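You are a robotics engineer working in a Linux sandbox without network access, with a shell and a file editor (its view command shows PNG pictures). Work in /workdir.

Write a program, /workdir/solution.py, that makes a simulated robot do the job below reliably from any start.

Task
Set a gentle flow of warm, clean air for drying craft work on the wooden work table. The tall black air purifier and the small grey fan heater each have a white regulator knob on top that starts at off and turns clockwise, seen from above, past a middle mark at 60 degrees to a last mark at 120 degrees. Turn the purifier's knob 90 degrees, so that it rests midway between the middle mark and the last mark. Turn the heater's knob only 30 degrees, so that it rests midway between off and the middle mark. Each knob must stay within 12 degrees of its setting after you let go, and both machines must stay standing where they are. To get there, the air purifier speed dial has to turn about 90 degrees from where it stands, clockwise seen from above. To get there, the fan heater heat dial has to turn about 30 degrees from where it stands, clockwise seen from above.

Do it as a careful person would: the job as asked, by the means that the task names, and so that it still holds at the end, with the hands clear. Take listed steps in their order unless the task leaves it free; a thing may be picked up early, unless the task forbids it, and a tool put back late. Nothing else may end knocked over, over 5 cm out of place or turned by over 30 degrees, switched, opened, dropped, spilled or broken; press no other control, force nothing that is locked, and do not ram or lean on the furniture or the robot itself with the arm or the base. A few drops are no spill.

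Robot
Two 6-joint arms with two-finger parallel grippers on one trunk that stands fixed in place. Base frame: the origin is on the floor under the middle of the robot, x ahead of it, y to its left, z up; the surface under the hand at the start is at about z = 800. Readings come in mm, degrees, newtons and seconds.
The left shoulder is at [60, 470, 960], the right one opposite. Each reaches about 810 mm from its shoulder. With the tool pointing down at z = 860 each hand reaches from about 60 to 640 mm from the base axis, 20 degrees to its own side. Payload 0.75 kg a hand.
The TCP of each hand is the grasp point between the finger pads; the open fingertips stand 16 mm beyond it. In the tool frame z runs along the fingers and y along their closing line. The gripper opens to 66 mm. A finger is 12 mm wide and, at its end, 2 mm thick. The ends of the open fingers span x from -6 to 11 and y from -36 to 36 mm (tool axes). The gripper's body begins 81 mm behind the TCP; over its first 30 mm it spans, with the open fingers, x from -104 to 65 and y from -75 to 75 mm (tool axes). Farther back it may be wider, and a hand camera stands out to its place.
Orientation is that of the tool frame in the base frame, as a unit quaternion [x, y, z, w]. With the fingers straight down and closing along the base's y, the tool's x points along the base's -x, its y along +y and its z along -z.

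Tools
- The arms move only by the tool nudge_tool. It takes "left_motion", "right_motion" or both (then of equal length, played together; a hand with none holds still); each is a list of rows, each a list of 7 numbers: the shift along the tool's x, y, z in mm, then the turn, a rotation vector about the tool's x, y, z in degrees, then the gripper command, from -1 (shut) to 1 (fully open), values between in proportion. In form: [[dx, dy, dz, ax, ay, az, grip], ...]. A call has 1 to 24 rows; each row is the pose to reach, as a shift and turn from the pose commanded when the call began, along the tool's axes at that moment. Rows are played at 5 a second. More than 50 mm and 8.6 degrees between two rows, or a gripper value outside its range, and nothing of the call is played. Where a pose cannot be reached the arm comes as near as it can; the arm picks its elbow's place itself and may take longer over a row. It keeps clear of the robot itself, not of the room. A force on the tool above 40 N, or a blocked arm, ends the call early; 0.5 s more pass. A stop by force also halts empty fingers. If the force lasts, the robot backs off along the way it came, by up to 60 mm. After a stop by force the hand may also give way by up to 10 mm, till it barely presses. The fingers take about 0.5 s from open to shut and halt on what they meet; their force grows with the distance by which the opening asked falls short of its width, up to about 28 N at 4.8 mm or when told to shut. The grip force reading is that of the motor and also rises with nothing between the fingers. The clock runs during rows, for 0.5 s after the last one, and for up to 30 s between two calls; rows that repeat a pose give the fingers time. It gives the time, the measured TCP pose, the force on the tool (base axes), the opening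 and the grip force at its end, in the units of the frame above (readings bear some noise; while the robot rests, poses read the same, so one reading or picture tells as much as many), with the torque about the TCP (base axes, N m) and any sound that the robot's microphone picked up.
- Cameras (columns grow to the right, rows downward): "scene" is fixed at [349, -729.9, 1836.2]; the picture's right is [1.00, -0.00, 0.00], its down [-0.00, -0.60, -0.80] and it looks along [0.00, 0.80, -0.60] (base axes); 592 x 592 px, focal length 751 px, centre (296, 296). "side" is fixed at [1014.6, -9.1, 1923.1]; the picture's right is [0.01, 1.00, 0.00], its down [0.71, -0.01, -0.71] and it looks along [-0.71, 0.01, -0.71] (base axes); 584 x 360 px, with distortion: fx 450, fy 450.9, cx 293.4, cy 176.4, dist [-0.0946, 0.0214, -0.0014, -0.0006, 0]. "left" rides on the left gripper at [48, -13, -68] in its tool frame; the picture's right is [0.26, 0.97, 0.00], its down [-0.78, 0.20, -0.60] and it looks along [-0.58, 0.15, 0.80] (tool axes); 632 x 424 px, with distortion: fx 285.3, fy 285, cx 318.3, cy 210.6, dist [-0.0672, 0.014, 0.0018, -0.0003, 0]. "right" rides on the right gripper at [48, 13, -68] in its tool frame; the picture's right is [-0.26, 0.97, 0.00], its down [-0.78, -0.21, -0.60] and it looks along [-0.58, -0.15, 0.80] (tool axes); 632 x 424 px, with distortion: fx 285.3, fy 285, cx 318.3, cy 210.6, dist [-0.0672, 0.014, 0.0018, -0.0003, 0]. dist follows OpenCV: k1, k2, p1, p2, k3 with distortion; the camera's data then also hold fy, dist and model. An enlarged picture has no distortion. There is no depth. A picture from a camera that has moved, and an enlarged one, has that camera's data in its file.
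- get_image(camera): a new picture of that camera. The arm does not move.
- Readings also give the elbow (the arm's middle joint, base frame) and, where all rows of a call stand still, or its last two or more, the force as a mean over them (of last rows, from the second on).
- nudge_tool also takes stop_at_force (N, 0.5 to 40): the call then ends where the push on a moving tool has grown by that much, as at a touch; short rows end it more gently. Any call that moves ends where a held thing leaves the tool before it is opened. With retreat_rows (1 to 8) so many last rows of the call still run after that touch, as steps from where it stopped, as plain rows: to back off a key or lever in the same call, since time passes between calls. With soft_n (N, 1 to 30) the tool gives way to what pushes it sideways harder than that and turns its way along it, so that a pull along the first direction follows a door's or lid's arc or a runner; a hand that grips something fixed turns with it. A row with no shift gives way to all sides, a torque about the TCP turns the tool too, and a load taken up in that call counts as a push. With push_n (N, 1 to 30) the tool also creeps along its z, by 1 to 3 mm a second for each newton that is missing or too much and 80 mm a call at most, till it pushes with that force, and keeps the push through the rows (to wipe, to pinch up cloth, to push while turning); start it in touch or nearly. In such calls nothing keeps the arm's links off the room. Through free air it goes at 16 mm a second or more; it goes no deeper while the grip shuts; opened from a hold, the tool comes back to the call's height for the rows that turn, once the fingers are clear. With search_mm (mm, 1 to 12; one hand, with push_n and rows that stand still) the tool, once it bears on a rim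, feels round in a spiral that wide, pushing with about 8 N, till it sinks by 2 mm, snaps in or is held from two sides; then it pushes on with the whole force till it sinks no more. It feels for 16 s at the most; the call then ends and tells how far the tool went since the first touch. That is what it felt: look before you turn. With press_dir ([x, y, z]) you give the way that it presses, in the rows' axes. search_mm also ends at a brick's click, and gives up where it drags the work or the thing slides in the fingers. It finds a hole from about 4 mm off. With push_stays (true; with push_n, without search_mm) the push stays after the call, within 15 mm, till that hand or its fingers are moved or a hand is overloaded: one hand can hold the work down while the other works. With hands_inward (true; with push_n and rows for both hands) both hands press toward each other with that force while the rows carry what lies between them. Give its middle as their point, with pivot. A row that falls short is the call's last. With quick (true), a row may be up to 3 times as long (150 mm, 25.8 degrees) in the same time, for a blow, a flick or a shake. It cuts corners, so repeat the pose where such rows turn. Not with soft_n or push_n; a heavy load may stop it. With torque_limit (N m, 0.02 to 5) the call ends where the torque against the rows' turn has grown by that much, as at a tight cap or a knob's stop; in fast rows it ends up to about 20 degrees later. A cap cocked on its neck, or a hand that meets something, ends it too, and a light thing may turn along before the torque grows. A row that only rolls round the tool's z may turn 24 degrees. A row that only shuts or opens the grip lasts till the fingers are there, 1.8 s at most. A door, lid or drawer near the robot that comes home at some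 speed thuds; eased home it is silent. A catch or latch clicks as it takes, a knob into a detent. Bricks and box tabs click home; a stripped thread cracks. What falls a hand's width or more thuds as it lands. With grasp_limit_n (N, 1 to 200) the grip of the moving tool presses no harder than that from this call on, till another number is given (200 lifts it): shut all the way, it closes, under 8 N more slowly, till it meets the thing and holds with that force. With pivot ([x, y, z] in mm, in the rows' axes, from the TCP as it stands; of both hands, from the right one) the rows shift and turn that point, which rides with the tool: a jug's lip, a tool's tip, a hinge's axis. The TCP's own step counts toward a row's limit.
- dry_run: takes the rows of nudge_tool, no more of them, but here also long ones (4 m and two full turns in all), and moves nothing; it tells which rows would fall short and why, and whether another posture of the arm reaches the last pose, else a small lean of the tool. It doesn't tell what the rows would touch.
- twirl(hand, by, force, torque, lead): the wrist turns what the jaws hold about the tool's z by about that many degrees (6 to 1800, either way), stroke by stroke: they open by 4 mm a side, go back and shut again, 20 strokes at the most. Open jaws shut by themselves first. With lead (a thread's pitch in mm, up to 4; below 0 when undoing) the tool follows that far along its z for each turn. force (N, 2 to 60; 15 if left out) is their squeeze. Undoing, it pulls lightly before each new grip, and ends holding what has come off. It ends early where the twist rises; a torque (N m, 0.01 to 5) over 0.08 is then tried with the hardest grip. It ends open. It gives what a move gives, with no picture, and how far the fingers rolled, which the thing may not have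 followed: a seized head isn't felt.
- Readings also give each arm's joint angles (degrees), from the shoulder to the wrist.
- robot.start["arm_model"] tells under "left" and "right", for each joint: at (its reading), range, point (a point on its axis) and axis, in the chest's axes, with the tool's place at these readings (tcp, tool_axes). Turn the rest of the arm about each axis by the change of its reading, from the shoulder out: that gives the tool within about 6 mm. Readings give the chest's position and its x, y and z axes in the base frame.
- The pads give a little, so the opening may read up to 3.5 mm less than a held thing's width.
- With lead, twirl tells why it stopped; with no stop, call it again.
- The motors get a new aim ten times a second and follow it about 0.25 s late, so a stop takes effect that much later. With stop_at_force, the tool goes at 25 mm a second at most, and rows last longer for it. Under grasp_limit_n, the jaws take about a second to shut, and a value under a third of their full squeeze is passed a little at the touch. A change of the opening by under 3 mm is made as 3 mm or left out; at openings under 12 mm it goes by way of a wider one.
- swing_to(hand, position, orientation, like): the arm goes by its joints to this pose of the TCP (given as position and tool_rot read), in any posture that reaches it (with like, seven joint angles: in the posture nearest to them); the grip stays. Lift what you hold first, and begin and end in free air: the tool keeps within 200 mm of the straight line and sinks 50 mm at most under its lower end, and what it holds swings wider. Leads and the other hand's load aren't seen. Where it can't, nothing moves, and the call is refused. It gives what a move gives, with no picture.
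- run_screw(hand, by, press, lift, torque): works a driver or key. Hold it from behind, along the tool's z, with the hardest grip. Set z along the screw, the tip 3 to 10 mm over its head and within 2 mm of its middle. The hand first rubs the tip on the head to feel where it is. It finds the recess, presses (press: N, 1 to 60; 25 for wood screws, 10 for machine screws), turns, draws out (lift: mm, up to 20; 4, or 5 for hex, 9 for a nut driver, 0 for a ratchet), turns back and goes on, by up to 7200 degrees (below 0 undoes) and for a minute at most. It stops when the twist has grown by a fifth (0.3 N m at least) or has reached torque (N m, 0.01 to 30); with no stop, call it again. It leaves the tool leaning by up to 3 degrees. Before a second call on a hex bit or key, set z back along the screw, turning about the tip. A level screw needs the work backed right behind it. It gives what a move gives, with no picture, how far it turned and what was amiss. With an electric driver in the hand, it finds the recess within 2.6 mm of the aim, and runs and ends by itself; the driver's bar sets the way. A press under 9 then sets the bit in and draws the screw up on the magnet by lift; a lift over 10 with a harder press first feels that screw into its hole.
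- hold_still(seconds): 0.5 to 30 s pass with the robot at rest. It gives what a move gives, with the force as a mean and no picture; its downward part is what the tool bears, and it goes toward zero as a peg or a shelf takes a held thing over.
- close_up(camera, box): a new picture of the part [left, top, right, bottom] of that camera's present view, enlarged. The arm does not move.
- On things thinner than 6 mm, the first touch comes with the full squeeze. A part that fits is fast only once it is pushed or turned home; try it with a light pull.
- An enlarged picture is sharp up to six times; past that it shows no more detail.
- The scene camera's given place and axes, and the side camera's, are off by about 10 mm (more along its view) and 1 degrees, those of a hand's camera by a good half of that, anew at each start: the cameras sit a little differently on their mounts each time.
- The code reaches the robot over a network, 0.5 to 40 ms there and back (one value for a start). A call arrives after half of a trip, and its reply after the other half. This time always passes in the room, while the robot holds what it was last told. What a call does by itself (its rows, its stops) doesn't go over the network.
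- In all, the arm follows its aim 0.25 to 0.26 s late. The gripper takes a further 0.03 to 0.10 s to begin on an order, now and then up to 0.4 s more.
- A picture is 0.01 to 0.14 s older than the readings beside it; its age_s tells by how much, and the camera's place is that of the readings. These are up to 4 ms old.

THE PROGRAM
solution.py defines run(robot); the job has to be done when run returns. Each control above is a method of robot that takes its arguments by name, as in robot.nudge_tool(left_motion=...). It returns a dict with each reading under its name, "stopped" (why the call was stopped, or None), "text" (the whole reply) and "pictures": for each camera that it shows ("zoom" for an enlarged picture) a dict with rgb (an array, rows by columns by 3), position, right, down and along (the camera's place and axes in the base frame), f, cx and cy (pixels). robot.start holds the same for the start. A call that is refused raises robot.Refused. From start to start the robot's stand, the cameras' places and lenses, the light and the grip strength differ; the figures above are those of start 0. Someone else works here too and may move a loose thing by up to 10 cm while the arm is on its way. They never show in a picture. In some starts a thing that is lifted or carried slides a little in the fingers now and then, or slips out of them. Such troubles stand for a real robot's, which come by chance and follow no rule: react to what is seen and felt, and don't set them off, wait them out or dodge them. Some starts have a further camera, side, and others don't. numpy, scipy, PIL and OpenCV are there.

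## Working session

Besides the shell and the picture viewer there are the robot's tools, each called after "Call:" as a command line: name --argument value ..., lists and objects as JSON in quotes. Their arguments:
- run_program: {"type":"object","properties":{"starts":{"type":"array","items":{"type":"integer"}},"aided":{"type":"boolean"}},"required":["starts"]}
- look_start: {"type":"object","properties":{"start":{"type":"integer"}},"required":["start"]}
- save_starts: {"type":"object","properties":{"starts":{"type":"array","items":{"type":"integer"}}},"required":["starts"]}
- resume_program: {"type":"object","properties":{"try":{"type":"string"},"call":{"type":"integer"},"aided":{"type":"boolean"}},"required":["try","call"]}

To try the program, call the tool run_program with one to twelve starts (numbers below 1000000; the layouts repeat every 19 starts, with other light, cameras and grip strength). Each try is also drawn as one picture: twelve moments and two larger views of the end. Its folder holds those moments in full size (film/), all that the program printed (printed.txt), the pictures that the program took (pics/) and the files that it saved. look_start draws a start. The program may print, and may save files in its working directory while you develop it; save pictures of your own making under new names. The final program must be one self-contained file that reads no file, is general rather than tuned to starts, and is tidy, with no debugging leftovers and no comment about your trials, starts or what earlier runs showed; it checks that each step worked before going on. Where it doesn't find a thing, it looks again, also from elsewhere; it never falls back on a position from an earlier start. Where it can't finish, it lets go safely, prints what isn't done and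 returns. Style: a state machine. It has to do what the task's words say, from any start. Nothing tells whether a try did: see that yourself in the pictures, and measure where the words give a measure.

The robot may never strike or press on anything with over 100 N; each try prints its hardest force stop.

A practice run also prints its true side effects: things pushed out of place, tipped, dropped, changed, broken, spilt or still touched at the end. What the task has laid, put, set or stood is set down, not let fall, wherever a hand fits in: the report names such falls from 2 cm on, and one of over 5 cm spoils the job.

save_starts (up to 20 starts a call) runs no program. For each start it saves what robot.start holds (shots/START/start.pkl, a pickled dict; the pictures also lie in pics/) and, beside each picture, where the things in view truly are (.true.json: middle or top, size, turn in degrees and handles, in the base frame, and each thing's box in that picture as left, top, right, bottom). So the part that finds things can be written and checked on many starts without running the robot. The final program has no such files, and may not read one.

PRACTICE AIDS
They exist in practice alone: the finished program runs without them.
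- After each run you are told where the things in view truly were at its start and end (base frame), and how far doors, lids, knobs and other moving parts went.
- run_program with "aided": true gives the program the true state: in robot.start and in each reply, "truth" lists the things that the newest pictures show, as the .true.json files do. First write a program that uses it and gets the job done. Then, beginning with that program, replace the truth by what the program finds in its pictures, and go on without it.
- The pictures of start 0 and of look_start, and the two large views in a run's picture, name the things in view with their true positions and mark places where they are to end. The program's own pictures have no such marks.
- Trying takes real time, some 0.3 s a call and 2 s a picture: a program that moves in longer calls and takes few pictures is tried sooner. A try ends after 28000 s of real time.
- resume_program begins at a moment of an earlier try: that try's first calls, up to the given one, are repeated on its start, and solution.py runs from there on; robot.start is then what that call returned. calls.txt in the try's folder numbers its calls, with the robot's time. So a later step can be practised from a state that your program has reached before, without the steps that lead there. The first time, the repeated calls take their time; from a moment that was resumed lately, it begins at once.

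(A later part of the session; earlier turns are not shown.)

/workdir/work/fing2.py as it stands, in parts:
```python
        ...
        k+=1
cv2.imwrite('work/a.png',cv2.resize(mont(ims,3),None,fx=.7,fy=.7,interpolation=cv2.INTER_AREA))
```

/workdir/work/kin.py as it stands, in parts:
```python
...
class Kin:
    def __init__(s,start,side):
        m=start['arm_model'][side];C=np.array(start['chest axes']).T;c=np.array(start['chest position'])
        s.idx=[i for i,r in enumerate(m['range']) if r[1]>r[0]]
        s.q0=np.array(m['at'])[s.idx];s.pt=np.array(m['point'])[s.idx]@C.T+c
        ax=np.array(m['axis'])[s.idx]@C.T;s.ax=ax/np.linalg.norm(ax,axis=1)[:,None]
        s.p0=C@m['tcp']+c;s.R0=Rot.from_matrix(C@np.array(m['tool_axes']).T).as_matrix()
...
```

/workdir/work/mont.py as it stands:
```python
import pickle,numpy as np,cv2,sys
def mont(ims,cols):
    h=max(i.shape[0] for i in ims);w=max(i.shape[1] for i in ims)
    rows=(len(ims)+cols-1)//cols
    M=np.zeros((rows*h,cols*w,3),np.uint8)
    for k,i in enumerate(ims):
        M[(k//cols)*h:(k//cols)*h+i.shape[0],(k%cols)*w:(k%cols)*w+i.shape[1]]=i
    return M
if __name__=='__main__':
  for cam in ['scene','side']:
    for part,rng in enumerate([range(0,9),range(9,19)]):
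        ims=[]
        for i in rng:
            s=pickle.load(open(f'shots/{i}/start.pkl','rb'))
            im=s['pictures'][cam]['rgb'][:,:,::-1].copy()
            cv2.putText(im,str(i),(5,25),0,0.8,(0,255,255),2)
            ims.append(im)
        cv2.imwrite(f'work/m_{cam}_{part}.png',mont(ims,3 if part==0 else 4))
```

```bash
cd /workdir; mkdir -p src; cat > src/10_vision.py <<'E'
import cv2
import numpy as np
from scipy.spatial.transform import Rotation

UP = np.array([0.0, 0.0, 1.0])

# The knob (mm): a slightly tapered round base that carries a straight bar.
FOOT_RADIUS, RIM_RADIUS, BASE_HEIGHT = 19.1, 17.8, 15.1
BAR_HALF_LENGTH, BAR_HALF_WIDTH, KNOB_HEIGHT = 18.2, 4.15, 25.9
FILLET = 1.5

# A finger's end (tool axes, mm): its middle, its half width, and the runs of its two outline edges.
TIP = np.array([0.0, 0.0, 16.0])
TIP_HALF_WIDTH = 5.15
OUTER_EDGE, INNER_EDGE = np.array([0.25, 0.36, -1.0]), np.array([-0.29, 0.07, -1.0])


def unit(v):
    return v / np.linalg.norm(v, axis=-1, keepdims=True)


def turn(rotvec):
    """Rotation matrix of a rotation vector in degrees."""
    return Rotation.from_rotvec(rotvec, degrees=True).as_matrix()


def heading(degrees):
    """Level unit vector(s) at this angle from the base's x."""
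    a = np.radians(degrees)
    return np.stack([np.cos(a), np.sin(a), np.zeros_like(a)], -1)


def azimuth(v):
    return np.degrees(np.arctan2(v[..., 1], v[..., 0]))


def fold(degrees, near=0.0):
    """A bar looks the same after half a turn: the equal angle that is closest to `near`."""
    return near + (degrees - near + 90.0) % 180.0 - 90.0


def grid(*axes):
    return np.stack(np.meshgrid(*axes, indexing="ij"), -1).reshape(-1, len(axes))


def sample(image, pixels):
    """Image values at pixel positions of shape (..., n, 2)."""
    flat = np.clip(pixels, -1e4, 1e4).reshape(-1, pixels.shape[-2], 2).astype(np.float32)
    parts = [cv2.remap(image, flat[i:i + 30000], None, cv2.INTER_LINEAR) for i in range(0, len(flat), 30000)]
    return np.concatenate(parts).reshape(pixels.shape[:-1] + image.shape[2:])


class View:
    """One picture with its camera. `shift` corrects the camera's given place."""

    def __init__(self, picture, shift=0.0):
        self.rgb = np.asarray(picture["rgb"], np.float32)
        self.size = np.array(self.rgb.shape[1::-1])
        self.eye = np.array(picture["position"], float) + shift
        self.axes = np.array([picture["right"], picture["down"], picture["along"]], float)
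        self.focal = np.array([picture["f"], picture.get("fy", picture["f"])], float)
        self.centre = np.array([picture["cx"], picture["cy"]], float) - 0.5
        self.dist = picture.get("dist")
        self.fields = {}

    def project(self, points):
        local = (points - self.eye) @ self.axes.T
        xy = local[..., :2] / np.maximum(local[..., 2:], 1e-3)
        if self.dist is not None:
            k1, k2, p1, p2, k3 = self.dist
            x, y = xy[..., 0], xy[..., 1]
            r2 = np.minimum(x * x + y * y, 3.0)
            gain = 1 + r2 * (k1 + r2 * (k2 + r2 * k3))
            xy = np.stack([x * gain + 2 * p1 * x * y + p2 * (r2 + 2 * x * x),
                           y * gain + 2 * p2 * x * y + p1 * (r2 + 2 * y * y)], -1)
        return xy * self.focal + self.centre

    def shows(self, points, margin=0.0):
        pixels = self.project(points)
        return np.all((pixels >= margin) & (pixels <= self.size - 1 - margin), -1)

    def scale(self, point):
        """Pixels per millimetre at this point."""
        return self.focal[0] / max((point - self.eye) @ self.axes[2], 1.0)

    def box(self, point, radius):
        """A box of the picture's own shape round this point, at least `radius` mm to each side."""
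        half = np.minimum(self.size * max(radius * self.scale(point) / self.size.min(), 1 / 12), self.size / 2)
        middle = np.clip(self.project(point), half, self.size - half)
        return [int(round(v)) for v in (*(middle - half), *(middle + half))]

    def normals(self, points, tangents):
        along = unit(self.project(points + 0.1 * tangents) - self.project(points))
        return np.stack([-along[..., 1], along[..., 0]], -1)

    def edge_field(self, blur):
        """Edge directions as doubled-angle vectors whose length levels off for strong edges."""
        if blur not in self.fields:
            smooth = cv2.GaussianBlur(self.rgb, (0, 0), 1.2)
            gx, gy = cv2.Sobel(smooth, -1, 1, 0), cv2.Sobel(smooth, -1, 0, 1)
            energy = (gx * gx + gy * gy).sum(2)
            floor = 12 * np.percentile(energy, 30) + 100
            field = np.dstack([(gx * gx - gy * gy).sum(2), 2 * (gx * gy).sum(2)])
            field /= (energy + cv2.GaussianBlur(energy, (0, 0), 4) + floor)[..., None]
            self.fields[blur] = cv2.GaussianBlur(field, (0, 0), blur) * np.float32(np.hypot(1, blur / 2))
        return self.fields[blur]

    def edge_match(self, pixels, normals, blur):
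        """How much there is an edge with these normals at these pixels: 0 for none, about 0.6 for a clear one."""
        field = sample(self.edge_field(blur), pixels)
        nx, ny = normals[..., 0], normals[..., 1]
        return field[..., 0] * (nx * nx - ny * ny) + field[..., 1] * 2 * nx * ny


def snap(views, outline, state, prior, spread, reaches):
    """Pulls a model's outline onto the edges in the pictures.

    outline(view, state) gives a function from a nearby state to the outline's points, and their tangents and weights.
    Returns the state and, for each point, how well it ends on an edge.
    """
    state = np.array(state, float)
    for reach in reaches:
        slopes, gaps, weights = [], [], []
        offsets = np.arange(-reach, reach + 0.1, 0.25)
        for view in views:
            place, tangents, weight = outline(view, state)
            pixels, normals = view.project(place(state)), view.normals(place(state), tangents)
            match = view.edge_match(pixels[:, None] + offsets[:, None] * normals[:, None], normals[:, None], 1.0)
            best = np.argmax(match * np.exp(-0.25 * (offsets / reach) ** 2), 1)
            slopes.append(np.stack([((view.project(place(state + d)) - pixels) * normals).sum(1) * 10
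                                    for d in 0.1 * np.eye(len(state))], 1))
            gaps.append(offsets[best])
            weights.append(weight * np.clip(match.max(1) - 0.1, 0, 0.4) * (np.abs(offsets[best]) < reach))
        slopes, gaps, weights = map(np.concatenate, (slopes, gaps, weights))
        step = np.zeros(len(state))
        for _ in range(4):
            trust = weights / (1 + ((gaps - slopes @ step) / (0.4 * reach)) ** 2)
            step = np.linalg.solve(slopes.T @ (trust[:, None] * slopes) + np.diag(spread ** -2.0),
                                   slopes.T @ (trust * gaps) + (prior - state) / spread ** 2)
        state += step
    matches = []
    for view in views:
        place, tangents, _ = outline(view, state)
        matches.append(view.edge_match(view.project(place(state)), view.normals(place(state), tangents), 1.0))
    return state, np.concatenate(matches)


def knob_edges(eye):
    """The knob's edges seen from `eye`, in its own axes (bar along x): points, tangents, weights, which are the bar's."""
    angles = np.arange(0.0, 360.0, 6.0)
    radial, round_ = heading(angles), heading(angles + 90)
    taper = (FOOT_RADIUS - RIM_RADIUS) / BASE_HEIGHT
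    wall = unit(radial + taper * UP)
    # Each edge: the core line of its rounding, tangent, the normals of its two faces, rounding, is of the bar.
    edges = [(radial * FOOT_RADIUS, round_, wall, -UP, 0.0, 0.0),
             (radial * (RIM_RADIUS - FILLET) + UP * (BASE_HEIGHT - FILLET), round_, wall, UP, FILLET, 0.0)]
    half = np.array([BAR_HALF_LENGTH, BAR_HALF_WIDTH, (KNOB_HEIGHT - BASE_HEIGHT) / 2])
    middle, axes = UP * (KNOB_HEIGHT + BASE_HEIGHT) / 2, np.eye(3)
    for axis, count in enumerate((14, 3, 5)):
        run = np.outer((2 * np.arange(count) + 1) / count - 1, axes[axis])
        for a, b in grid((-1, 1), (-1, 1)):
            first, second = a * axes[axis - 1], b * axes[axis - 2]
            edges.append((middle + (run + first + second) * (half - FILLET), axes[axis], first, second, FILLET, 1.0))
    core, tangents, first, second, rounding, bar = (
        np.concatenate([np.broadcast_to(edge[k], edge[0].shape) for edge in edges]) for k in range(6))
    bar = bar[:, 0] > 0
    sight = eye - core
    faces_seen = ((first * sight).sum(1) > 0).astype(int) + ((second * sight).sum(1) > 0)
    grazing = unit(np.cross(tangents, sight))
    grazing *= np.sign((grazing * (first + second)).sum(1))[:, None]
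    points = core + rounding * np.where(faces_seen[:, None] == 1, grazing, unit(first + second))
    planes = (np.array([middle - half, middle + half])[:, None] - points) / (eye - points + 1e-9)
    behind_bar = np.maximum(planes.min(0).max(1), 0) < planes.max(0).min(1)
    seen = (faces_seen > 0) & (bar | ~behind_bar)
    points, tangents, bar = [points[seen]], [tangents[seen]], [bar[seen]]
    weights = [np.where(faces_seen[seen] == 1, 1.0, 0.5)]
    cosine = (FOOT_RADIUS - taper * eye[2]) / np.hypot(eye[0], eye[1])
    if abs(cosine) < 1:
        z = np.linspace(1.0, BASE_HEIGHT - 2.5, 7)[:, None]
        for side in (-1, 1):
            out = heading(azimuth(eye) + side * np.degrees(np.arccos(cosine)))
            points.append((FOOT_RADIUS - taper * z) * out + z * UP)
            tangents.append(np.tile(UP - taper * out, (len(z), 1)))
            weights.append(np.ones(len(z)))
            bar.append(np.zeros(len(z), bool))
    return tuple(map(np.concatenate, (points, tangents, weights, bar)))


def knob_parts(view, state):
    """knob_edges for a state: the foot's x, y, z, the bar's angle, and the tilt about x and y."""
    axes = turn([state[4], state[5], 0]) @ turn(state[3] * UP)
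    points, tangents, weights, bar = knob_edges((view.eye - state[:3]) @ axes)

    def place(near):
        spun = np.where(bar[:, None], points @ turn(near[3] * UP).T, points @ turn(state[3] * UP).T)
        return near[:3] + spun @ turn([near[4], near[5], 0]).T

    return place, tangents @ axes.T, weights, bar


class Sighting:
    """A knob as one picture shows it."""

    def __init__(self, view, state, match):
        self.foot, self.angle, self.tilt = state[:3], state[3], np.array([state[4], state[5], 0.0])
        _, _, weights, bar = knob_parts(view, state)
        self.base_match = np.average(match[~bar], weights=weights[~bar])
        self.bar_match = np.average(match[bar], weights=weights[bar])
        self.quality = (self.base_match + self.bar_match) / 2
        self.state = state


def fit_knob(view, guess, sideways, depth, tilt_spread, tilt=(0.0, 0.0, 0.0)):
    """The best fit of the knob within `sideways` mm across and `depth` mm along the line of sight to `guess`."""
    sight = unit(guess - view.eye)
    across = unit(np.cross(sight, view.axes[1]))
    steps = np.arange(-sideways, sideways + 0.1, 1.0)
    distance = np.linalg.norm(guess - view.eye)
    layers = np.linspace(-depth, depth, 2 * int(np.ceil(depth / (0.05 * distance))) + 1)
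    cells = grid(steps, steps, layers)
    blur = float(max(2, round(0.7 * view.scale(guess))))

    def match(state, shifts, part):
        place, tangents, weights, bar = knob_parts(view, state)
        keep = bar == part
        points = place(state)[keep]
        edges = view.edge_match(view.project(points + shifts[:, None]), view.normals(points, tangents[keep]), blur)
        return edges @ weights[keep] / weights[keep].sum()

    start = np.r_[guess, azimuth(sight), tilt[0], tilt[1]]
    shifts = cells @ np.array([across, np.cross(sight, across), sight])
    scores = match(start, shifts, False)
    spread = np.array([200, 200, 200, 100, tilt_spread, tilt_spread], float)
    reach = max(4.0, 1.5 * view.scale(guess))
    found = []
    for _ in range(4):
        cell = np.argmax(scores)
        scores[np.all(np.abs(cells - cells[cell]) < (3.5, 3.5, 0.12 * distance), 1)] = -1
        state = start + np.r_[shifts[cell], 0, 0, 0]
        angles = np.arange(0.0, 180.0, 5.0)
        bars = np.array([match(np.r_[state[:3], a, state[4:]], np.zeros((1, 3)), True)[0] for a in angles])
        peaks = np.flatnonzero((bars >= np.roll(bars, 1)) & (bars >= np.roll(bars, -1)))
        for angle in angles[peaks[np.argsort(-bars[peaks])[:2]]]:
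            state[3] = angle
            fit = snap([view], lambda v, s: knob_parts(v, s)[:3], state, state, spread, (reach, reach, 4, 4, 3, 2, 2))
            found.append(Sighting(view, *fit))
    return max(found, key=lambda sighting: sighting.quality)


def finger_edges(opening):
    """The outline of both finger ends in tool axes: points, tangents, and directions into the finger."""
    points, tangents, inward = [], [], []
    for side in (-1, 1):
        mirror = np.array([1, side, 1])
        near = TIP + (TIP_HALF_WIDTH, side * (opening / 2 + 0.2), 0)
        far = near - (2 * TIP_HALF_WIDTH, 0, 0)
        outer, inner = OUTER_EDGE * mirror, INNER_EDGE * mirror
        for a, b in ((near + outer, near + 18 * outer), (0.9 * near + 0.1 * far, 0.1 * near + 0.9 * far),
                     (far + inner, far + 18 * inner)):
            points.append(np.linspace(a, b, 10))
            tangents.append(np.tile(unit(b - a), (10, 1)))
            inward.append(unit((near + far) / 2 + 8 * (outer + inner) - points[-1]))
    return tuple(map(np.concatenate, (points, tangents, inward)))


def fit_fingers(shots, tool_position, tool_axes):
    """Where the fingers are seen, as an offset in tool axes from where they are read, and how well they match.

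    shots maps views to the opening of the fingers in them.
    """
    def outline(view, _):
        points, tangents, _ = finger_edges(shots[view])
        return (lambda state: tool_position + (points + state) @ tool_axes.T), tangents @ tool_axes.T, 1.0

    steps = np.arange(-18.0, 18.1, 1.0)
    camera = next(iter(shots)).axes
    shifts = grid(steps, steps, np.arange(-24.0, 24.1, 3.0)) @ camera
    scores = np.zeros(len(shifts))
    for view, opening in shots.items():
        points, tangents, inward = (part @ tool_axes.T for part in finger_edges(opening))
        points += tool_position
        normals = view.normals(points, tangents)
        normals *= np.sign((normals * (view.project(points + inward) - view.project(points))).sum(1))[:, None]
        pixels, gap = view.project(points + shifts[:, None]), view.scale(points[0])
        light = np.log(cv2.GaussianBlur(view.rgb.max(2), (0, 0), gap / 3) + 10)
        darker = sample(light, pixels - gap * normals) - sample(light, pixels + gap * normals)
        scores += np.clip(darker, -0.5, 0.5).mean(1)
    start = shifts[np.argmax(scores)] @ tool_axes
    offset, match = snap(list(shots), outline, start, start, np.full(3, 20.0), (6, 4, 3, 2))
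    return offset, match.mean()


def knob_candidates(view, top, count=4):
    """Places at the height `top` that look like a white knob on a darker, colourless housing, the likeliest first."""
    spots = grid(np.arange(200.0, 950.0, 4.0), np.arange(-700.0, 700.0, 4.0), [top])
    spots = spots[view.shows(spots + 10 * UP, 4)]
    if not len(spots):
        return []
    toward = azimuth(view.eye - spots)[:, None]
    inside = np.concatenate([13 * heading(toward + np.arange(0, 360, 60)) + z * UP for z in (5, 12)], 1)
    beside = 26 * heading(toward + np.arange(-100, 101, 20))
    housing = np.concatenate([38 * heading(toward + np.arange(-90, 91, 45)) - z * UP for z in (0, 40, 80)], 1)
    smooth = cv2.GaussianBlur(view.rgb, (0, 0), 0.7)
    light = np.log(smooth.mean(2) + 40)
    colour = (smooth.max(2) - smooth.min(2)) / (smooth.max(2) + 40)
    inside, beside, housing = (view.project(spots[:, None] + part) for part in (inside, beside, housing))
    white = np.percentile(sample(light, inside), 30, axis=1)
    contrast = white - np.percentile(sample(light, beside), 75, axis=1)
    tint = sum(np.percentile(sample(colour, part), 70, axis=1) for part in (inside, beside, housing))
    scores = np.tanh(4 * contrast) - 2 * tint + np.minimum(white - np.percentile(light, 90), 0)
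    scores[contrast < 0.02] = -np.inf
    found = []
    while len(found) < count and np.isfinite(scores.max()):
        found.append(spots[np.argmax(scores)])
        scores[np.linalg.norm(spots - found[-1], axis=1) < 45] = -np.inf
    return found
E
cat > work/t1.py <<'E'
import sys,pickle,time,json
exec(open('src/10_vision.py').read())
np.set_printoptions(precision=1,suppress=True,linewidth=200)
off=[]
for i in range(19):
    s=pickle.load(open(f'shots/{i}/start.pkl','rb'));line=f'{i} '
    for side in('left','right'):
        t=time.time()
        o,m=fit_fingers({View(s['pictures'][side]):66.},np.array(s[side+'_position']),Rotation.from_quat(s[side+'_tool_rot']).as_matrix())
        line+=f'{o} {m:.2f} ';off.append(o)
    X=[500,650,450][i%3] if i<15 else [650,450,450,450][i-15]
    for cam in('scene','side'):
        v=View(s['pictures'][cam])
        for K in([X,200,1193.],[X-30,-165,1023.]):
            t=time.time();c=knob_candidates(v,K[2]);d=[np.linalg.norm(x-K) for x in c]
            line+=f'| {cam} '+(f'#{np.argmin(d)} {min(d):.0f}' if d and min(d)<70 else 'MISS')
    print(line,f'{time.time()-t:.1f}s')
off=np.array(off);print(off.mean(0),np.median(off,0),off.std(0))
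E
python3 work/t1.py
```

```text
0 [ 7.3  1.8 -6.1] 0.59 [-3.  -5.2  4.2] 0.73 | scene #0 6| scene #1 6| side #0 12| side #1 10 0.2s
1 [7.9 0.  4.6] 0.71 [-8.6 -1.2  9.5] 0.73 | scene MISS| scene MISS| side #0 15| side #1 16 0.3s
2 [ 8.  -0.5 -4.2] 0.66 [ -4.8 -11.3   2.9] 0.61 | scene #0 4| scene #1 4| side #1 15| side MISS 0.3s
3 [ 0.5 -3.4  1.1] 0.50 [ 3.7 -1.2  0.6] 0.68 | scene #0 9| scene #0 19| side #2 16| side #3 18 0.3s
4 [ 3.2 -4.8 -1.7] 0.66 [ 6.8  4.4 -3.3] 0.69 | scene #0 27| scene #1 26| side #1 12| side #3 19 0.3s
5 [ 0.   1.9 -5.6] 0.52 [9.8 3.  1.8] 0.68 | scene #1 19| scene #1 15| side #0 12| side #1 5 0.2s
6 [ 6.8  1.6 10.7] 0.68 [ 8.  -1.8 -2.2] 0.70 | scene #0 13| scene #2 19| side #3 14| side MISS 0.3s
7 [-4.8 -1.6  6.4] 0.66 [0.8 3.4 4.4] 0.72 | scene #0 17| scene MISS| side #0 6| side MISS 0.2s
8 [ 5.6  0.2 -2.2] 0.67 [-6.5 -4.  10.4] 0.72 | scene #2 29| scene MISS| side #0 12| side #3 9 0.2s
9 [-5.9  3.  12.6] 0.67 [-1.8  5.5  0.3] 0.73 | scene #1 9| scene MISS| side #3 13| side MISS 0.2s
10 [ 6.6 -2.2 -3.4] 0.65 [ 5.   5.2 -7.2] 0.74 | scene #0 40| scene MISS| side #0 21| side #2 25 0.3s
11 [ 8.  -4.7  2.5] 0.64 [ 0.4 -2.6  4.9] 0.70 | scene #0 26| scene #2 12| side #0 4| side #1 7 0.2s
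12 [ 0.2 -0.5 -4.4] 0.62 [ 3.8 -2.2 -4.3] 0.57 | scene #0 12| scene #2 9| side #0 9| side #2 7 0.3s
13 [13.7 -3.3 -5.4] 0.65 [ 3.8 -0.   3.5] 0.73 | scene #0 28| scene #2 43| side #0 16| side #1 15 0.3s
14 [8.2 3.6 7.2] 0.61 [ 9.  -2.1 -7.5] 0.58 | scene #1 16| scene MISS| side #0 15| side MISS 0.2s
15 [-5.   2.1  4.9] 0.57 [ 5.5  5.4 -0. ] 0.72 | scene #0 16| scene MISS| side MISS| side MISS 0.2s
16 [2.2 1.  6.9] 0.66 [ 5.3  5.7 -4.5] 0.63 | scene #0 38| scene MISS| side #2 13| side MISS 0.3s
17 [ 4.9 -2.4  5.6] 0.64 [ 6.6  9.4 -0.4] 0.68 | scene #2 27| scene #3 33| side #0 4| side #3 7 0.2s
18 [ 6.4  6.8 -3.9] 0.61 [-5.2  1.8  7.8] 0.73 | scene #1 11| scene #1 5| side #1 2| side #2 7 0.3s
[3.  0.3 1.2] [4.4 0.  0.9] [5.3 4.  5.4]
```

```bash
cd /workdir; sed -i 's/^TIP = np.array(\[0.0, 0.0, 16.0\])/TIP = np.array([2.5, 0.0, 16.0])/' src/10_vision.py; cat > work/t2.py <<'E'
import sys,pickle,time,json
sys.path.insert(0,'work')
from mont import mont
exec(open('src/10_vision.py').read())
ims=[]
for i in map(int,sys.argv[1:]):
    s=pickle.load(open(f'shots/{i}/start.pkl','rb'))
    v=View(s['pictures']['scene']);im=s['pictures']['scene']['rgb'][:,:,::-1].copy()
    for z,col in((1193.,(0,0,255)),(1023.,(0,255,0))):
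        for k,c in enumerate(knob_candidates(v,z)):
            u=tuple(v.project(c+10*UP).astype(int));cv2.circle(im,u,16 if z>1100 else 20,col,1);cv2.putText(im,str(k),(u[0]+18,u[1]+(0 if z>1100 else 15)),0,.5,col,2)
    ims.append(im)
cv2.imwrite('work/a.png',mont(ims,3))
E
python3 work/t2.py 1 7 8 9 14 15
```

```text
(no output)
```

View /workdir/work/a.png

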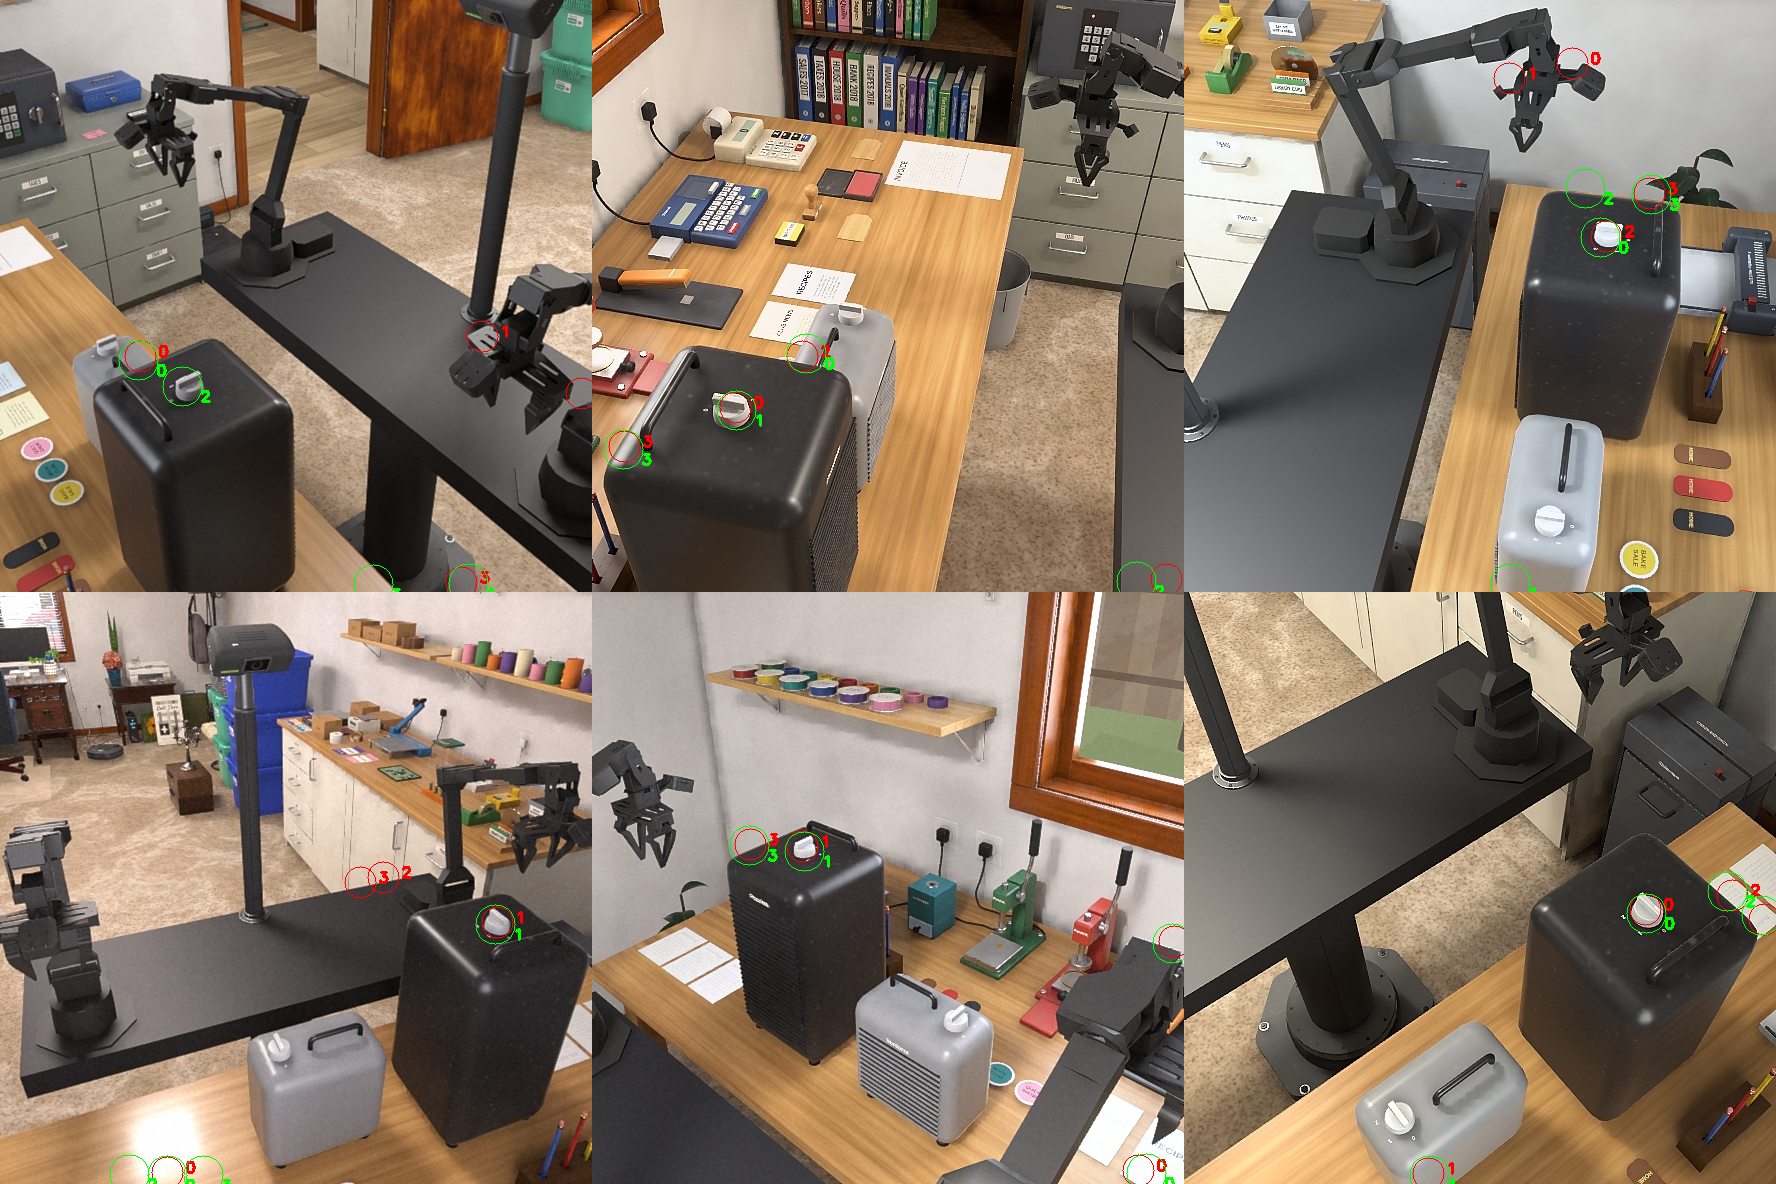

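```bash
cd /workdir; ls; ls work src runs; cat src/10_vision.py
```

```text
pics
runs
shots
solution.py
src
start0
work
runs:
002_start0
003_start1
003_start7
004_start1
005_start1

src:
10_vision.py

work:
a.png
b.png
e1.py
e2.py
e3.py
e4.py
fing.py
fing2.py
kin.py
lib0.py
m_scene_0.png
m_scene_1.png
m_side_0.png
m_side_1.png
mont.py
shape.py
t1.py
t2.py
import cv2
import numpy as np
from scipy.spatial.transform import Rotation

UP = np.array([0.0, 0.0, 1.0])

# The knob (mm): a slightly tapered round base that carries a straight bar.
FOOT_RADIUS, RIM_RADIUS, BASE_HEIGHT = 19.1, 17.8, 15.1
BAR_HALF_LENGTH, BAR_HALF_WIDTH, KNOB_HEIGHT = 18.2, 4.15, 25.9
FILLET = 1.5

# A finger's end (tool axes, mm): its middle, its half width, and the runs of its two outline edges.
TIP = np.array([2.5, 0.0, 16.0])
TIP_HALF_WIDTH = 5.15
OUTER_EDGE, INNER_EDGE = np.array([0.25, 0.36, -1.0]), np.array([-0.29, 0.07, -1.0])


def unit(v):
    return v / np.linalg.norm(v, axis=-1, keepdims=True)


def turn(rotvec):
    """Rotation matrix of a rotation vector in degrees."""
    return Rotation.from_rotvec(rotvec, degrees=True).as_matrix()


def heading(degrees):
    """Level unit vector(s) at this angle from the base's x."""
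    a = np.radians(degrees)
    return np.stack([np.cos(a), np.sin(a), np.zeros_like(a)], -1)


def azimuth(v):
    return np.degrees(np.arctan2(v[..., 1], v[..., 0]))


def fold(degrees, near=0.0):
    """A bar looks the same after half a turn: the equal angle that is closest to `near`."""
    return near + (degrees - near + 90.0) % 180.0 - 90.0


def grid(*axes):
    return np.stack(np.meshgrid(*axes, indexing="ij"), -1).reshape(-1, len(axes))


def sample(image, pixels):
    """Image values at pixel positions of shape (..., n, 2)."""
    flat = np.clip(pixels, -1e4, 1e4).reshape(-1, pixels.shape[-2], 2).astype(np.float32)
    parts = [cv2.remap(image, flat[i:i + 30000], None, cv2.INTER_LINEAR) for i in range(0, len(flat), 30000)]
    return np.concatenate(parts).reshape(pixels.shape[:-1] + image.shape[2:])


class View:
    """One picture with its camera. `shift` corrects the camera's given place."""

    def __init__(self, picture, shift=0.0):
        self.rgb = np.asarray(picture["rgb"], np.float32)
        self.size = np.array(self.rgb.shape[1::-1])
        self.eye = np.array(picture["position"], float) + shift
        self.axes = np.array([picture["right"], picture["down"], picture["along"]], float)
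        self.focal = np.array([picture["f"], picture.get("fy", picture["f"])], float)
        self.centre = np.array([picture["cx"], picture["cy"]], float) - 0.5
        self.dist = picture.get("dist")
        self.fields = {}

    def project(self, points):
        local = (points - self.eye) @ self.axes.T
        xy = local[..., :2] / np.maximum(local[..., 2:], 1e-3)
        if self.dist is not None:
            k1, k2, p1, p2, k3 = self.dist
            x, y = xy[..., 0], xy[..., 1]
            r2 = np.minimum(x * x + y * y, 3.0)
            gain = 1 + r2 * (k1 + r2 * (k2 + r2 * k3))
            xy = np.stack([x * gain + 2 * p1 * x * y + p2 * (r2 + 2 * x * x),
                           y * gain + 2 * p2 * x * y + p1 * (r2 + 2 * y * y)], -1)
        return xy * self.focal + self.centre

    def shows(self, points, margin=0.0):
        pixels = self.project(points)
        return np.all((pixels >= margin) & (pixels <= self.size - 1 - margin), -1)

    def scale(self, point):
        """Pixels per millimetre at this point."""
        return self.focal[0] / max((point - self.eye) @ self.axes[2], 1.0)

    def box(self, point, radius):
        """A box of the picture's own shape round this point, at least `radius` mm to each side."""
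        half = np.minimum(self.size * max(radius * self.scale(point) / self.size.min(), 1 / 12), self.size / 2)
        middle = np.clip(self.project(point), half, self.size - half)
        return [int(round(v)) for v in (*(middle - half), *(middle + half))]

    def normals(self, points, tangents):
        along = unit(self.project(points + 0.1 * tangents) - self.project(points))
        return np.stack([-along[..., 1], along[..., 0]], -1)

    def edge_field(self, blur):
        """Edge directions as doubled-angle vectors whose length levels off for strong edges."""
        if blur not in self.fields:
            smooth = cv2.GaussianBlur(self.rgb, (0, 0), 1.2)
            gx, gy = cv2.Sobel(smooth, -1, 1, 0), cv2.Sobel(smooth, -1, 0, 1)
            energy = (gx * gx + gy * gy).sum(2)
            floor = 12 * np.percentile(energy, 30) + 100
            field = np.dstack([(gx * gx - gy * gy).sum(2), 2 * (gx * gy).sum(2)])
            field /= (energy + cv2.GaussianBlur(energy, (0, 0), 4) + floor)[..., None]
            self.fields[blur] = cv2.GaussianBlur(field, (0, 0), blur) * np.float32(np.hypot(1, blur / 2))
        return self.fields[blur]

    def edge_match(self, pixels, normals, blur):
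        """How much there is an edge with these normals at these pixels: 0 for none, about 0.6 for a clear one."""
        field = sample(self.edge_field(blur), pixels)
        nx, ny = normals[..., 0], normals[..., 1]
        return field[..., 0] * (nx * nx - ny * ny) + field[..., 1] * 2 * nx * ny


def snap(views, outline, state, prior, spread, reaches):
    """Pulls a model's outline onto the edges in the pictures.

    outline(view, state) gives a function from a nearby state to the outline's points, and their tangents and weights.
    Returns the state and, for each point, how well it ends on an edge.
    """
    state = np.array(state, float)
    for reach in reaches:
        slopes, gaps, weights = [], [], []
        offsets = np.arange(-reach, reach + 0.1, 0.25)
        for view in views:
            place, tangents, weight = outline(view, state)
            pixels, normals = view.project(place(state)), view.normals(place(state), tangents)
            match = view.edge_match(pixels[:, None] + offsets[:, None] * normals[:, None], normals[:, None], 1.0)
            best = np.argmax(match * np.exp(-0.25 * (offsets / reach) ** 2), 1)
            slopes.append(np.stack([((view.project(place(state + d)) - pixels) * normals).sum(1) * 10
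                                    for d in 0.1 * np.eye(len(state))], 1))
            gaps.append(offsets[best])
            weights.append(weight * np.clip(match.max(1) - 0.1, 0, 0.4) * (np.abs(offsets[best]) < reach))
        slopes, gaps, weights = map(np.concatenate, (slopes, gaps, weights))
        step = np.zeros(len(state))
        for _ in range(4):
            trust = weights / (1 + ((gaps - slopes @ step) / (0.4 * reach)) ** 2)
            step = np.linalg.solve(slopes.T @ (trust[:, None] * slopes) + np.diag(spread ** -2.0),
                                   slopes.T @ (trust * gaps) + (prior - state) / spread ** 2)
        state += step
    matches = []
    for view in views:
        place, tangents, _ = outline(view, state)
        matches.append(view.edge_match(view.project(place(state)), view.normals(place(state), tangents), 1.0))
    return state, np.concatenate(matches)


def knob_edges(eye):
    """The knob's edges seen from `eye`, in its own axes (bar along x): points, tangents, weights, which are the bar's."""
    angles = np.arange(0.0, 360.0, 6.0)
    radial, round_ = heading(angles), heading(angles + 90)
    taper = (FOOT_RADIUS - RIM_RADIUS) / BASE_HEIGHT
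    wall = unit(radial + taper * UP)
    # Each edge: the core line of its rounding, tangent, the normals of its two faces, rounding, is of the bar.
    edges = [(radial * FOOT_RADIUS, round_, wall, -UP, 0.0, 0.0),
             (radial * (RIM_RADIUS - FILLET) + UP * (BASE_HEIGHT - FILLET), round_, wall, UP, FILLET, 0.0)]
    half = np.array([BAR_HALF_LENGTH, BAR_HALF_WIDTH, (KNOB_HEIGHT - BASE_HEIGHT) / 2])
    middle, axes = UP * (KNOB_HEIGHT + BASE_HEIGHT) / 2, np.eye(3)
    for axis, count in enumerate((14, 3, 5)):
        run = np.outer((2 * np.arange(count) + 1) / count - 1, axes[axis])
        for a, b in grid((-1, 1), (-1, 1)):
            first, second = a * axes[axis - 1], b * axes[axis - 2]
            edges.append((middle + (run + first + second) * (half - FILLET), axes[axis], first, second, FILLET, 1.0))
    core, tangents, first, second, rounding, bar = (
        np.concatenate([np.broadcast_to(edge[k], edge[0].shape) for edge in edges]) for k in range(6))
    bar = bar[:, 0] > 0
    sight = eye - core
    faces_seen = ((first * sight).sum(1) > 0).astype(int) + ((second * sight).sum(1) > 0)
    grazing = unit(np.cross(tangents, sight))
    grazing *= np.sign((grazing * (first + second)).sum(1))[:, None]
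    points = core + rounding * np.where(faces_seen[:, None] == 1, grazing, unit(first + second))
    planes = (np.array([middle - half, middle + half])[:, None] - points) / (eye - points + 1e-9)
    behind_bar = np.maximum(planes.min(0).max(1), 0) < planes.max(0).min(1)
    seen = (faces_seen > 0) & (bar | ~behind_bar)
    points, tangents, bar = [points[seen]], [tangents[seen]], [bar[seen]]
    weights = [np.where(faces_seen[seen] == 1, 1.0, 0.5)]
    cosine = (FOOT_RADIUS - taper * eye[2]) / np.hypot(eye[0], eye[1])
    if abs(cosine) < 1:
        z = np.linspace(1.0, BASE_HEIGHT - 2.5, 7)[:, None]
        for side in (-1, 1):
            out = heading(azimuth(eye) + side * np.degrees(np.arccos(cosine)))
            points.append((FOOT_RADIUS - taper * z) * out + z * UP)
            tangents.append(np.tile(UP - taper * out, (len(z), 1)))
            weights.append(np.ones(len(z)))
            bar.append(np.zeros(len(z), bool))
    return tuple(map(np.concatenate, (points, tangents, weights, bar)))


def knob_parts(view, state):
    """knob_edges for a state: the foot's x, y, z, the bar's angle, and the tilt about x and y."""
    axes = turn([state[4], state[5], 0]) @ turn(state[3] * UP)
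    points, tangents, weights, bar = knob_edges((view.eye - state[:3]) @ axes)

    def place(near):
        spun = np.where(bar[:, None], points @ turn(near[3] * UP).T, points @ turn(state[3] * UP).T)
        return near[:3] + spun @ turn([near[4], near[5], 0]).T

    return place, tangents @ axes.T, weights, bar


class Sighting:
    """A knob as one picture shows it."""

    def __init__(self, view, state, match):
        self.foot, self.angle, self.tilt = state[:3], state[3], np.array([state[4], state[5], 0.0])
        _, _, weights, bar = knob_parts(view, state)
        self.base_match = np.average(match[~bar], weights=weights[~bar])
        self.bar_match = np.average(match[bar], weights=weights[bar])
        self.quality = (self.base_match + self.bar_match) / 2
        self.state = state


def fit_knob(view, guess, sideways, depth, tilt_spread, tilt=(0.0, 0.0, 0.0)):
    """The best fit of the knob within `sideways` mm across and `depth` mm along the line of sight to `guess`."""
    sight = unit(guess - view.eye)
    across = unit(np.cross(sight, view.axes[1]))
    steps = np.arange(-sideways, sideways + 0.1, 1.0)
    distance = np.linalg.norm(guess - view.eye)
    layers = np.linspace(-depth, depth, 2 * int(np.ceil(depth / (0.05 * distance))) + 1)
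    cells = grid(steps, steps, layers)
    blur = float(max(2, round(0.7 * view.scale(guess))))

    def match(state, shifts, part):
        place, tangents, weights, bar = knob_parts(view, state)
        keep = bar == part
        points = place(state)[keep]
        edges = view.edge_match(view.project(points + shifts[:, None]), view.normals(points, tangents[keep]), blur)
        return edges @ weights[keep] / weights[keep].sum()

    start = np.r_[guess, azimuth(sight), tilt[0], tilt[1]]
    shifts = cells @ np.array([across, np.cross(sight, across), sight])
    scores = match(start, shifts, False)
    spread = np.array([200, 200, 200, 100, tilt_spread, tilt_spread], float)
    reach = max(4.0, 1.5 * view.scale(guess))
    found = []
    for _ in range(4):
        cell = np.argmax(scores)
        scores[np.all(np.abs(cells - cells[cell]) < (3.5, 3.5, 0.12 * distance), 1)] = -1
        state = start + np.r_[shifts[cell], 0, 0, 0]
        angles = np.arange(0.0, 180.0, 5.0)
        bars = np.array([match(np.r_[state[:3], a, state[4:]], np.zeros((1, 3)), True)[0] for a in angles])
        peaks = np.flatnonzero((bars >= np.roll(bars, 1)) & (bars >= np.roll(bars, -1)))
        for angle in angles[peaks[np.argsort(-bars[peaks])[:2]]]:
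            state[3] = angle
            fit = snap([view], lambda v, s: knob_parts(v, s)[:3], state, state, spread, (reach, reach, 4, 4, 3, 2, 2))
            found.append(Sighting(view, *fit))
    return max(found, key=lambda sighting: sighting.quality)


def finger_edges(opening):
    """The outline of both finger ends in tool axes: points, tangents, and directions into the finger."""
    points, tangents, inward = [], [], []
    for side in (-1, 1):
        mirror = np.array([1, side, 1])
        near = TIP + (TIP_HALF_WIDTH, side * (opening / 2 + 0.2), 0)
        far = near - (2 * TIP_HALF_WIDTH, 0, 0)
        outer, inner = OUTER_EDGE * mirror, INNER_EDGE * mirror
        for a, b in ((near + outer, near + 18 * outer), (0.9 * near + 0.1 * far, 0.1 * near + 0.9 * far),
                     (far + inner, far + 18 * inner)):
            points.append(np.linspace(a, b, 10))
            tangents.append(np.tile(unit(b - a), (10, 1)))
            inward.append(unit((near + far) / 2 + 8 * (outer + inner) - points[-1]))
    return tuple(map(np.concatenate, (points, tangents, inward)))


def fit_fingers(shots, tool_position, tool_axes):
    """Where the fingers are seen, as an offset in tool axes from where they are read, and how well they match.

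    shots maps views to the opening of the fingers in them.
    """
    def outline(view, _):
        points, tangents, _ = finger_edges(shots[view])
        return (lambda state: tool_position + (points + state) @ tool_axes.T), tangents @ tool_axes.T, 1.0

    steps = np.arange(-18.0, 18.1, 1.0)
    camera = next(iter(shots)).axes
    shifts = grid(steps, steps, np.arange(-24.0, 24.1, 3.0)) @ camera
    scores = np.zeros(len(shifts))
    for view, opening in shots.items():
        points, tangents, inward = (part @ tool_axes.T for part in finger_edges(opening))
        points += tool_position
        normals = view.normals(points, tangents)
        normals *= np.sign((normals * (view.project(points + inward) - view.project(points))).sum(1))[:, None]
        pixels, gap = view.project(points + shifts[:, None]), view.scale(points[0])
        light = np.log(cv2.GaussianBlur(view.rgb.max(2), (0, 0), gap / 3) + 10)
        darker = sample(light, pixels - gap * normals) - sample(light, pixels + gap * normals)
        scores += np.clip(darker, -0.5, 0.5).mean(1)
    start = shifts[np.argmax(scores)] @ tool_axes
    offset, match = snap(list(shots), outline, start, start, np.full(3, 20.0), (6, 4, 3, 2))
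    return offset, match.mean()


def knob_candidates(view, top, count=4):
    """Places at the height `top` that look like a white knob on a darker, colourless housing, the likeliest first."""
    spots = grid(np.arange(200.0, 950.0, 4.0), np.arange(-700.0, 700.0, 4.0), [top])
    spots = spots[view.shows(spots + 10 * UP, 4)]
    if not len(spots):
        return []
    toward = azimuth(view.eye - spots)[:, None]
    inside = np.concatenate([13 * heading(toward + np.arange(0, 360, 60)) + z * UP for z in (5, 12)], 1)
    beside = 26 * heading(toward + np.arange(-100, 101, 20))
    housing = np.concatenate([38 * heading(toward + np.arange(-90, 91, 45)) - z * UP for z in (0, 40, 80)], 1)
    smooth = cv2.GaussianBlur(view.rgb, (0, 0), 0.7)
    light = np.log(smooth.mean(2) + 40)
    colour = (smooth.max(2) - smooth.min(2)) / (smooth.max(2) + 40)
    inside, beside, housing = (view.project(spots[:, None] + part) for part in (inside, beside, housing))
    white = np.percentile(sample(light, inside), 30, axis=1)
    contrast = white - np.percentile(sample(light, beside), 75, axis=1)
    tint = sum(np.percentile(sample(colour, part), 70, axis=1) for part in (inside, beside, housing))
    scores = np.tanh(4 * contrast) - 2 * tint + np.minimum(white - np.percentile(light, 90), 0)
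    scores[contrast < 0.02] = -np.inf
    found = []
    while len(found) < count and np.isfinite(scores.max()):
        found.append(spots[np.argmax(scores)])
        scores[np.linalg.norm(spots - found[-1], axis=1) < 45] = -np.inf
    return found
```

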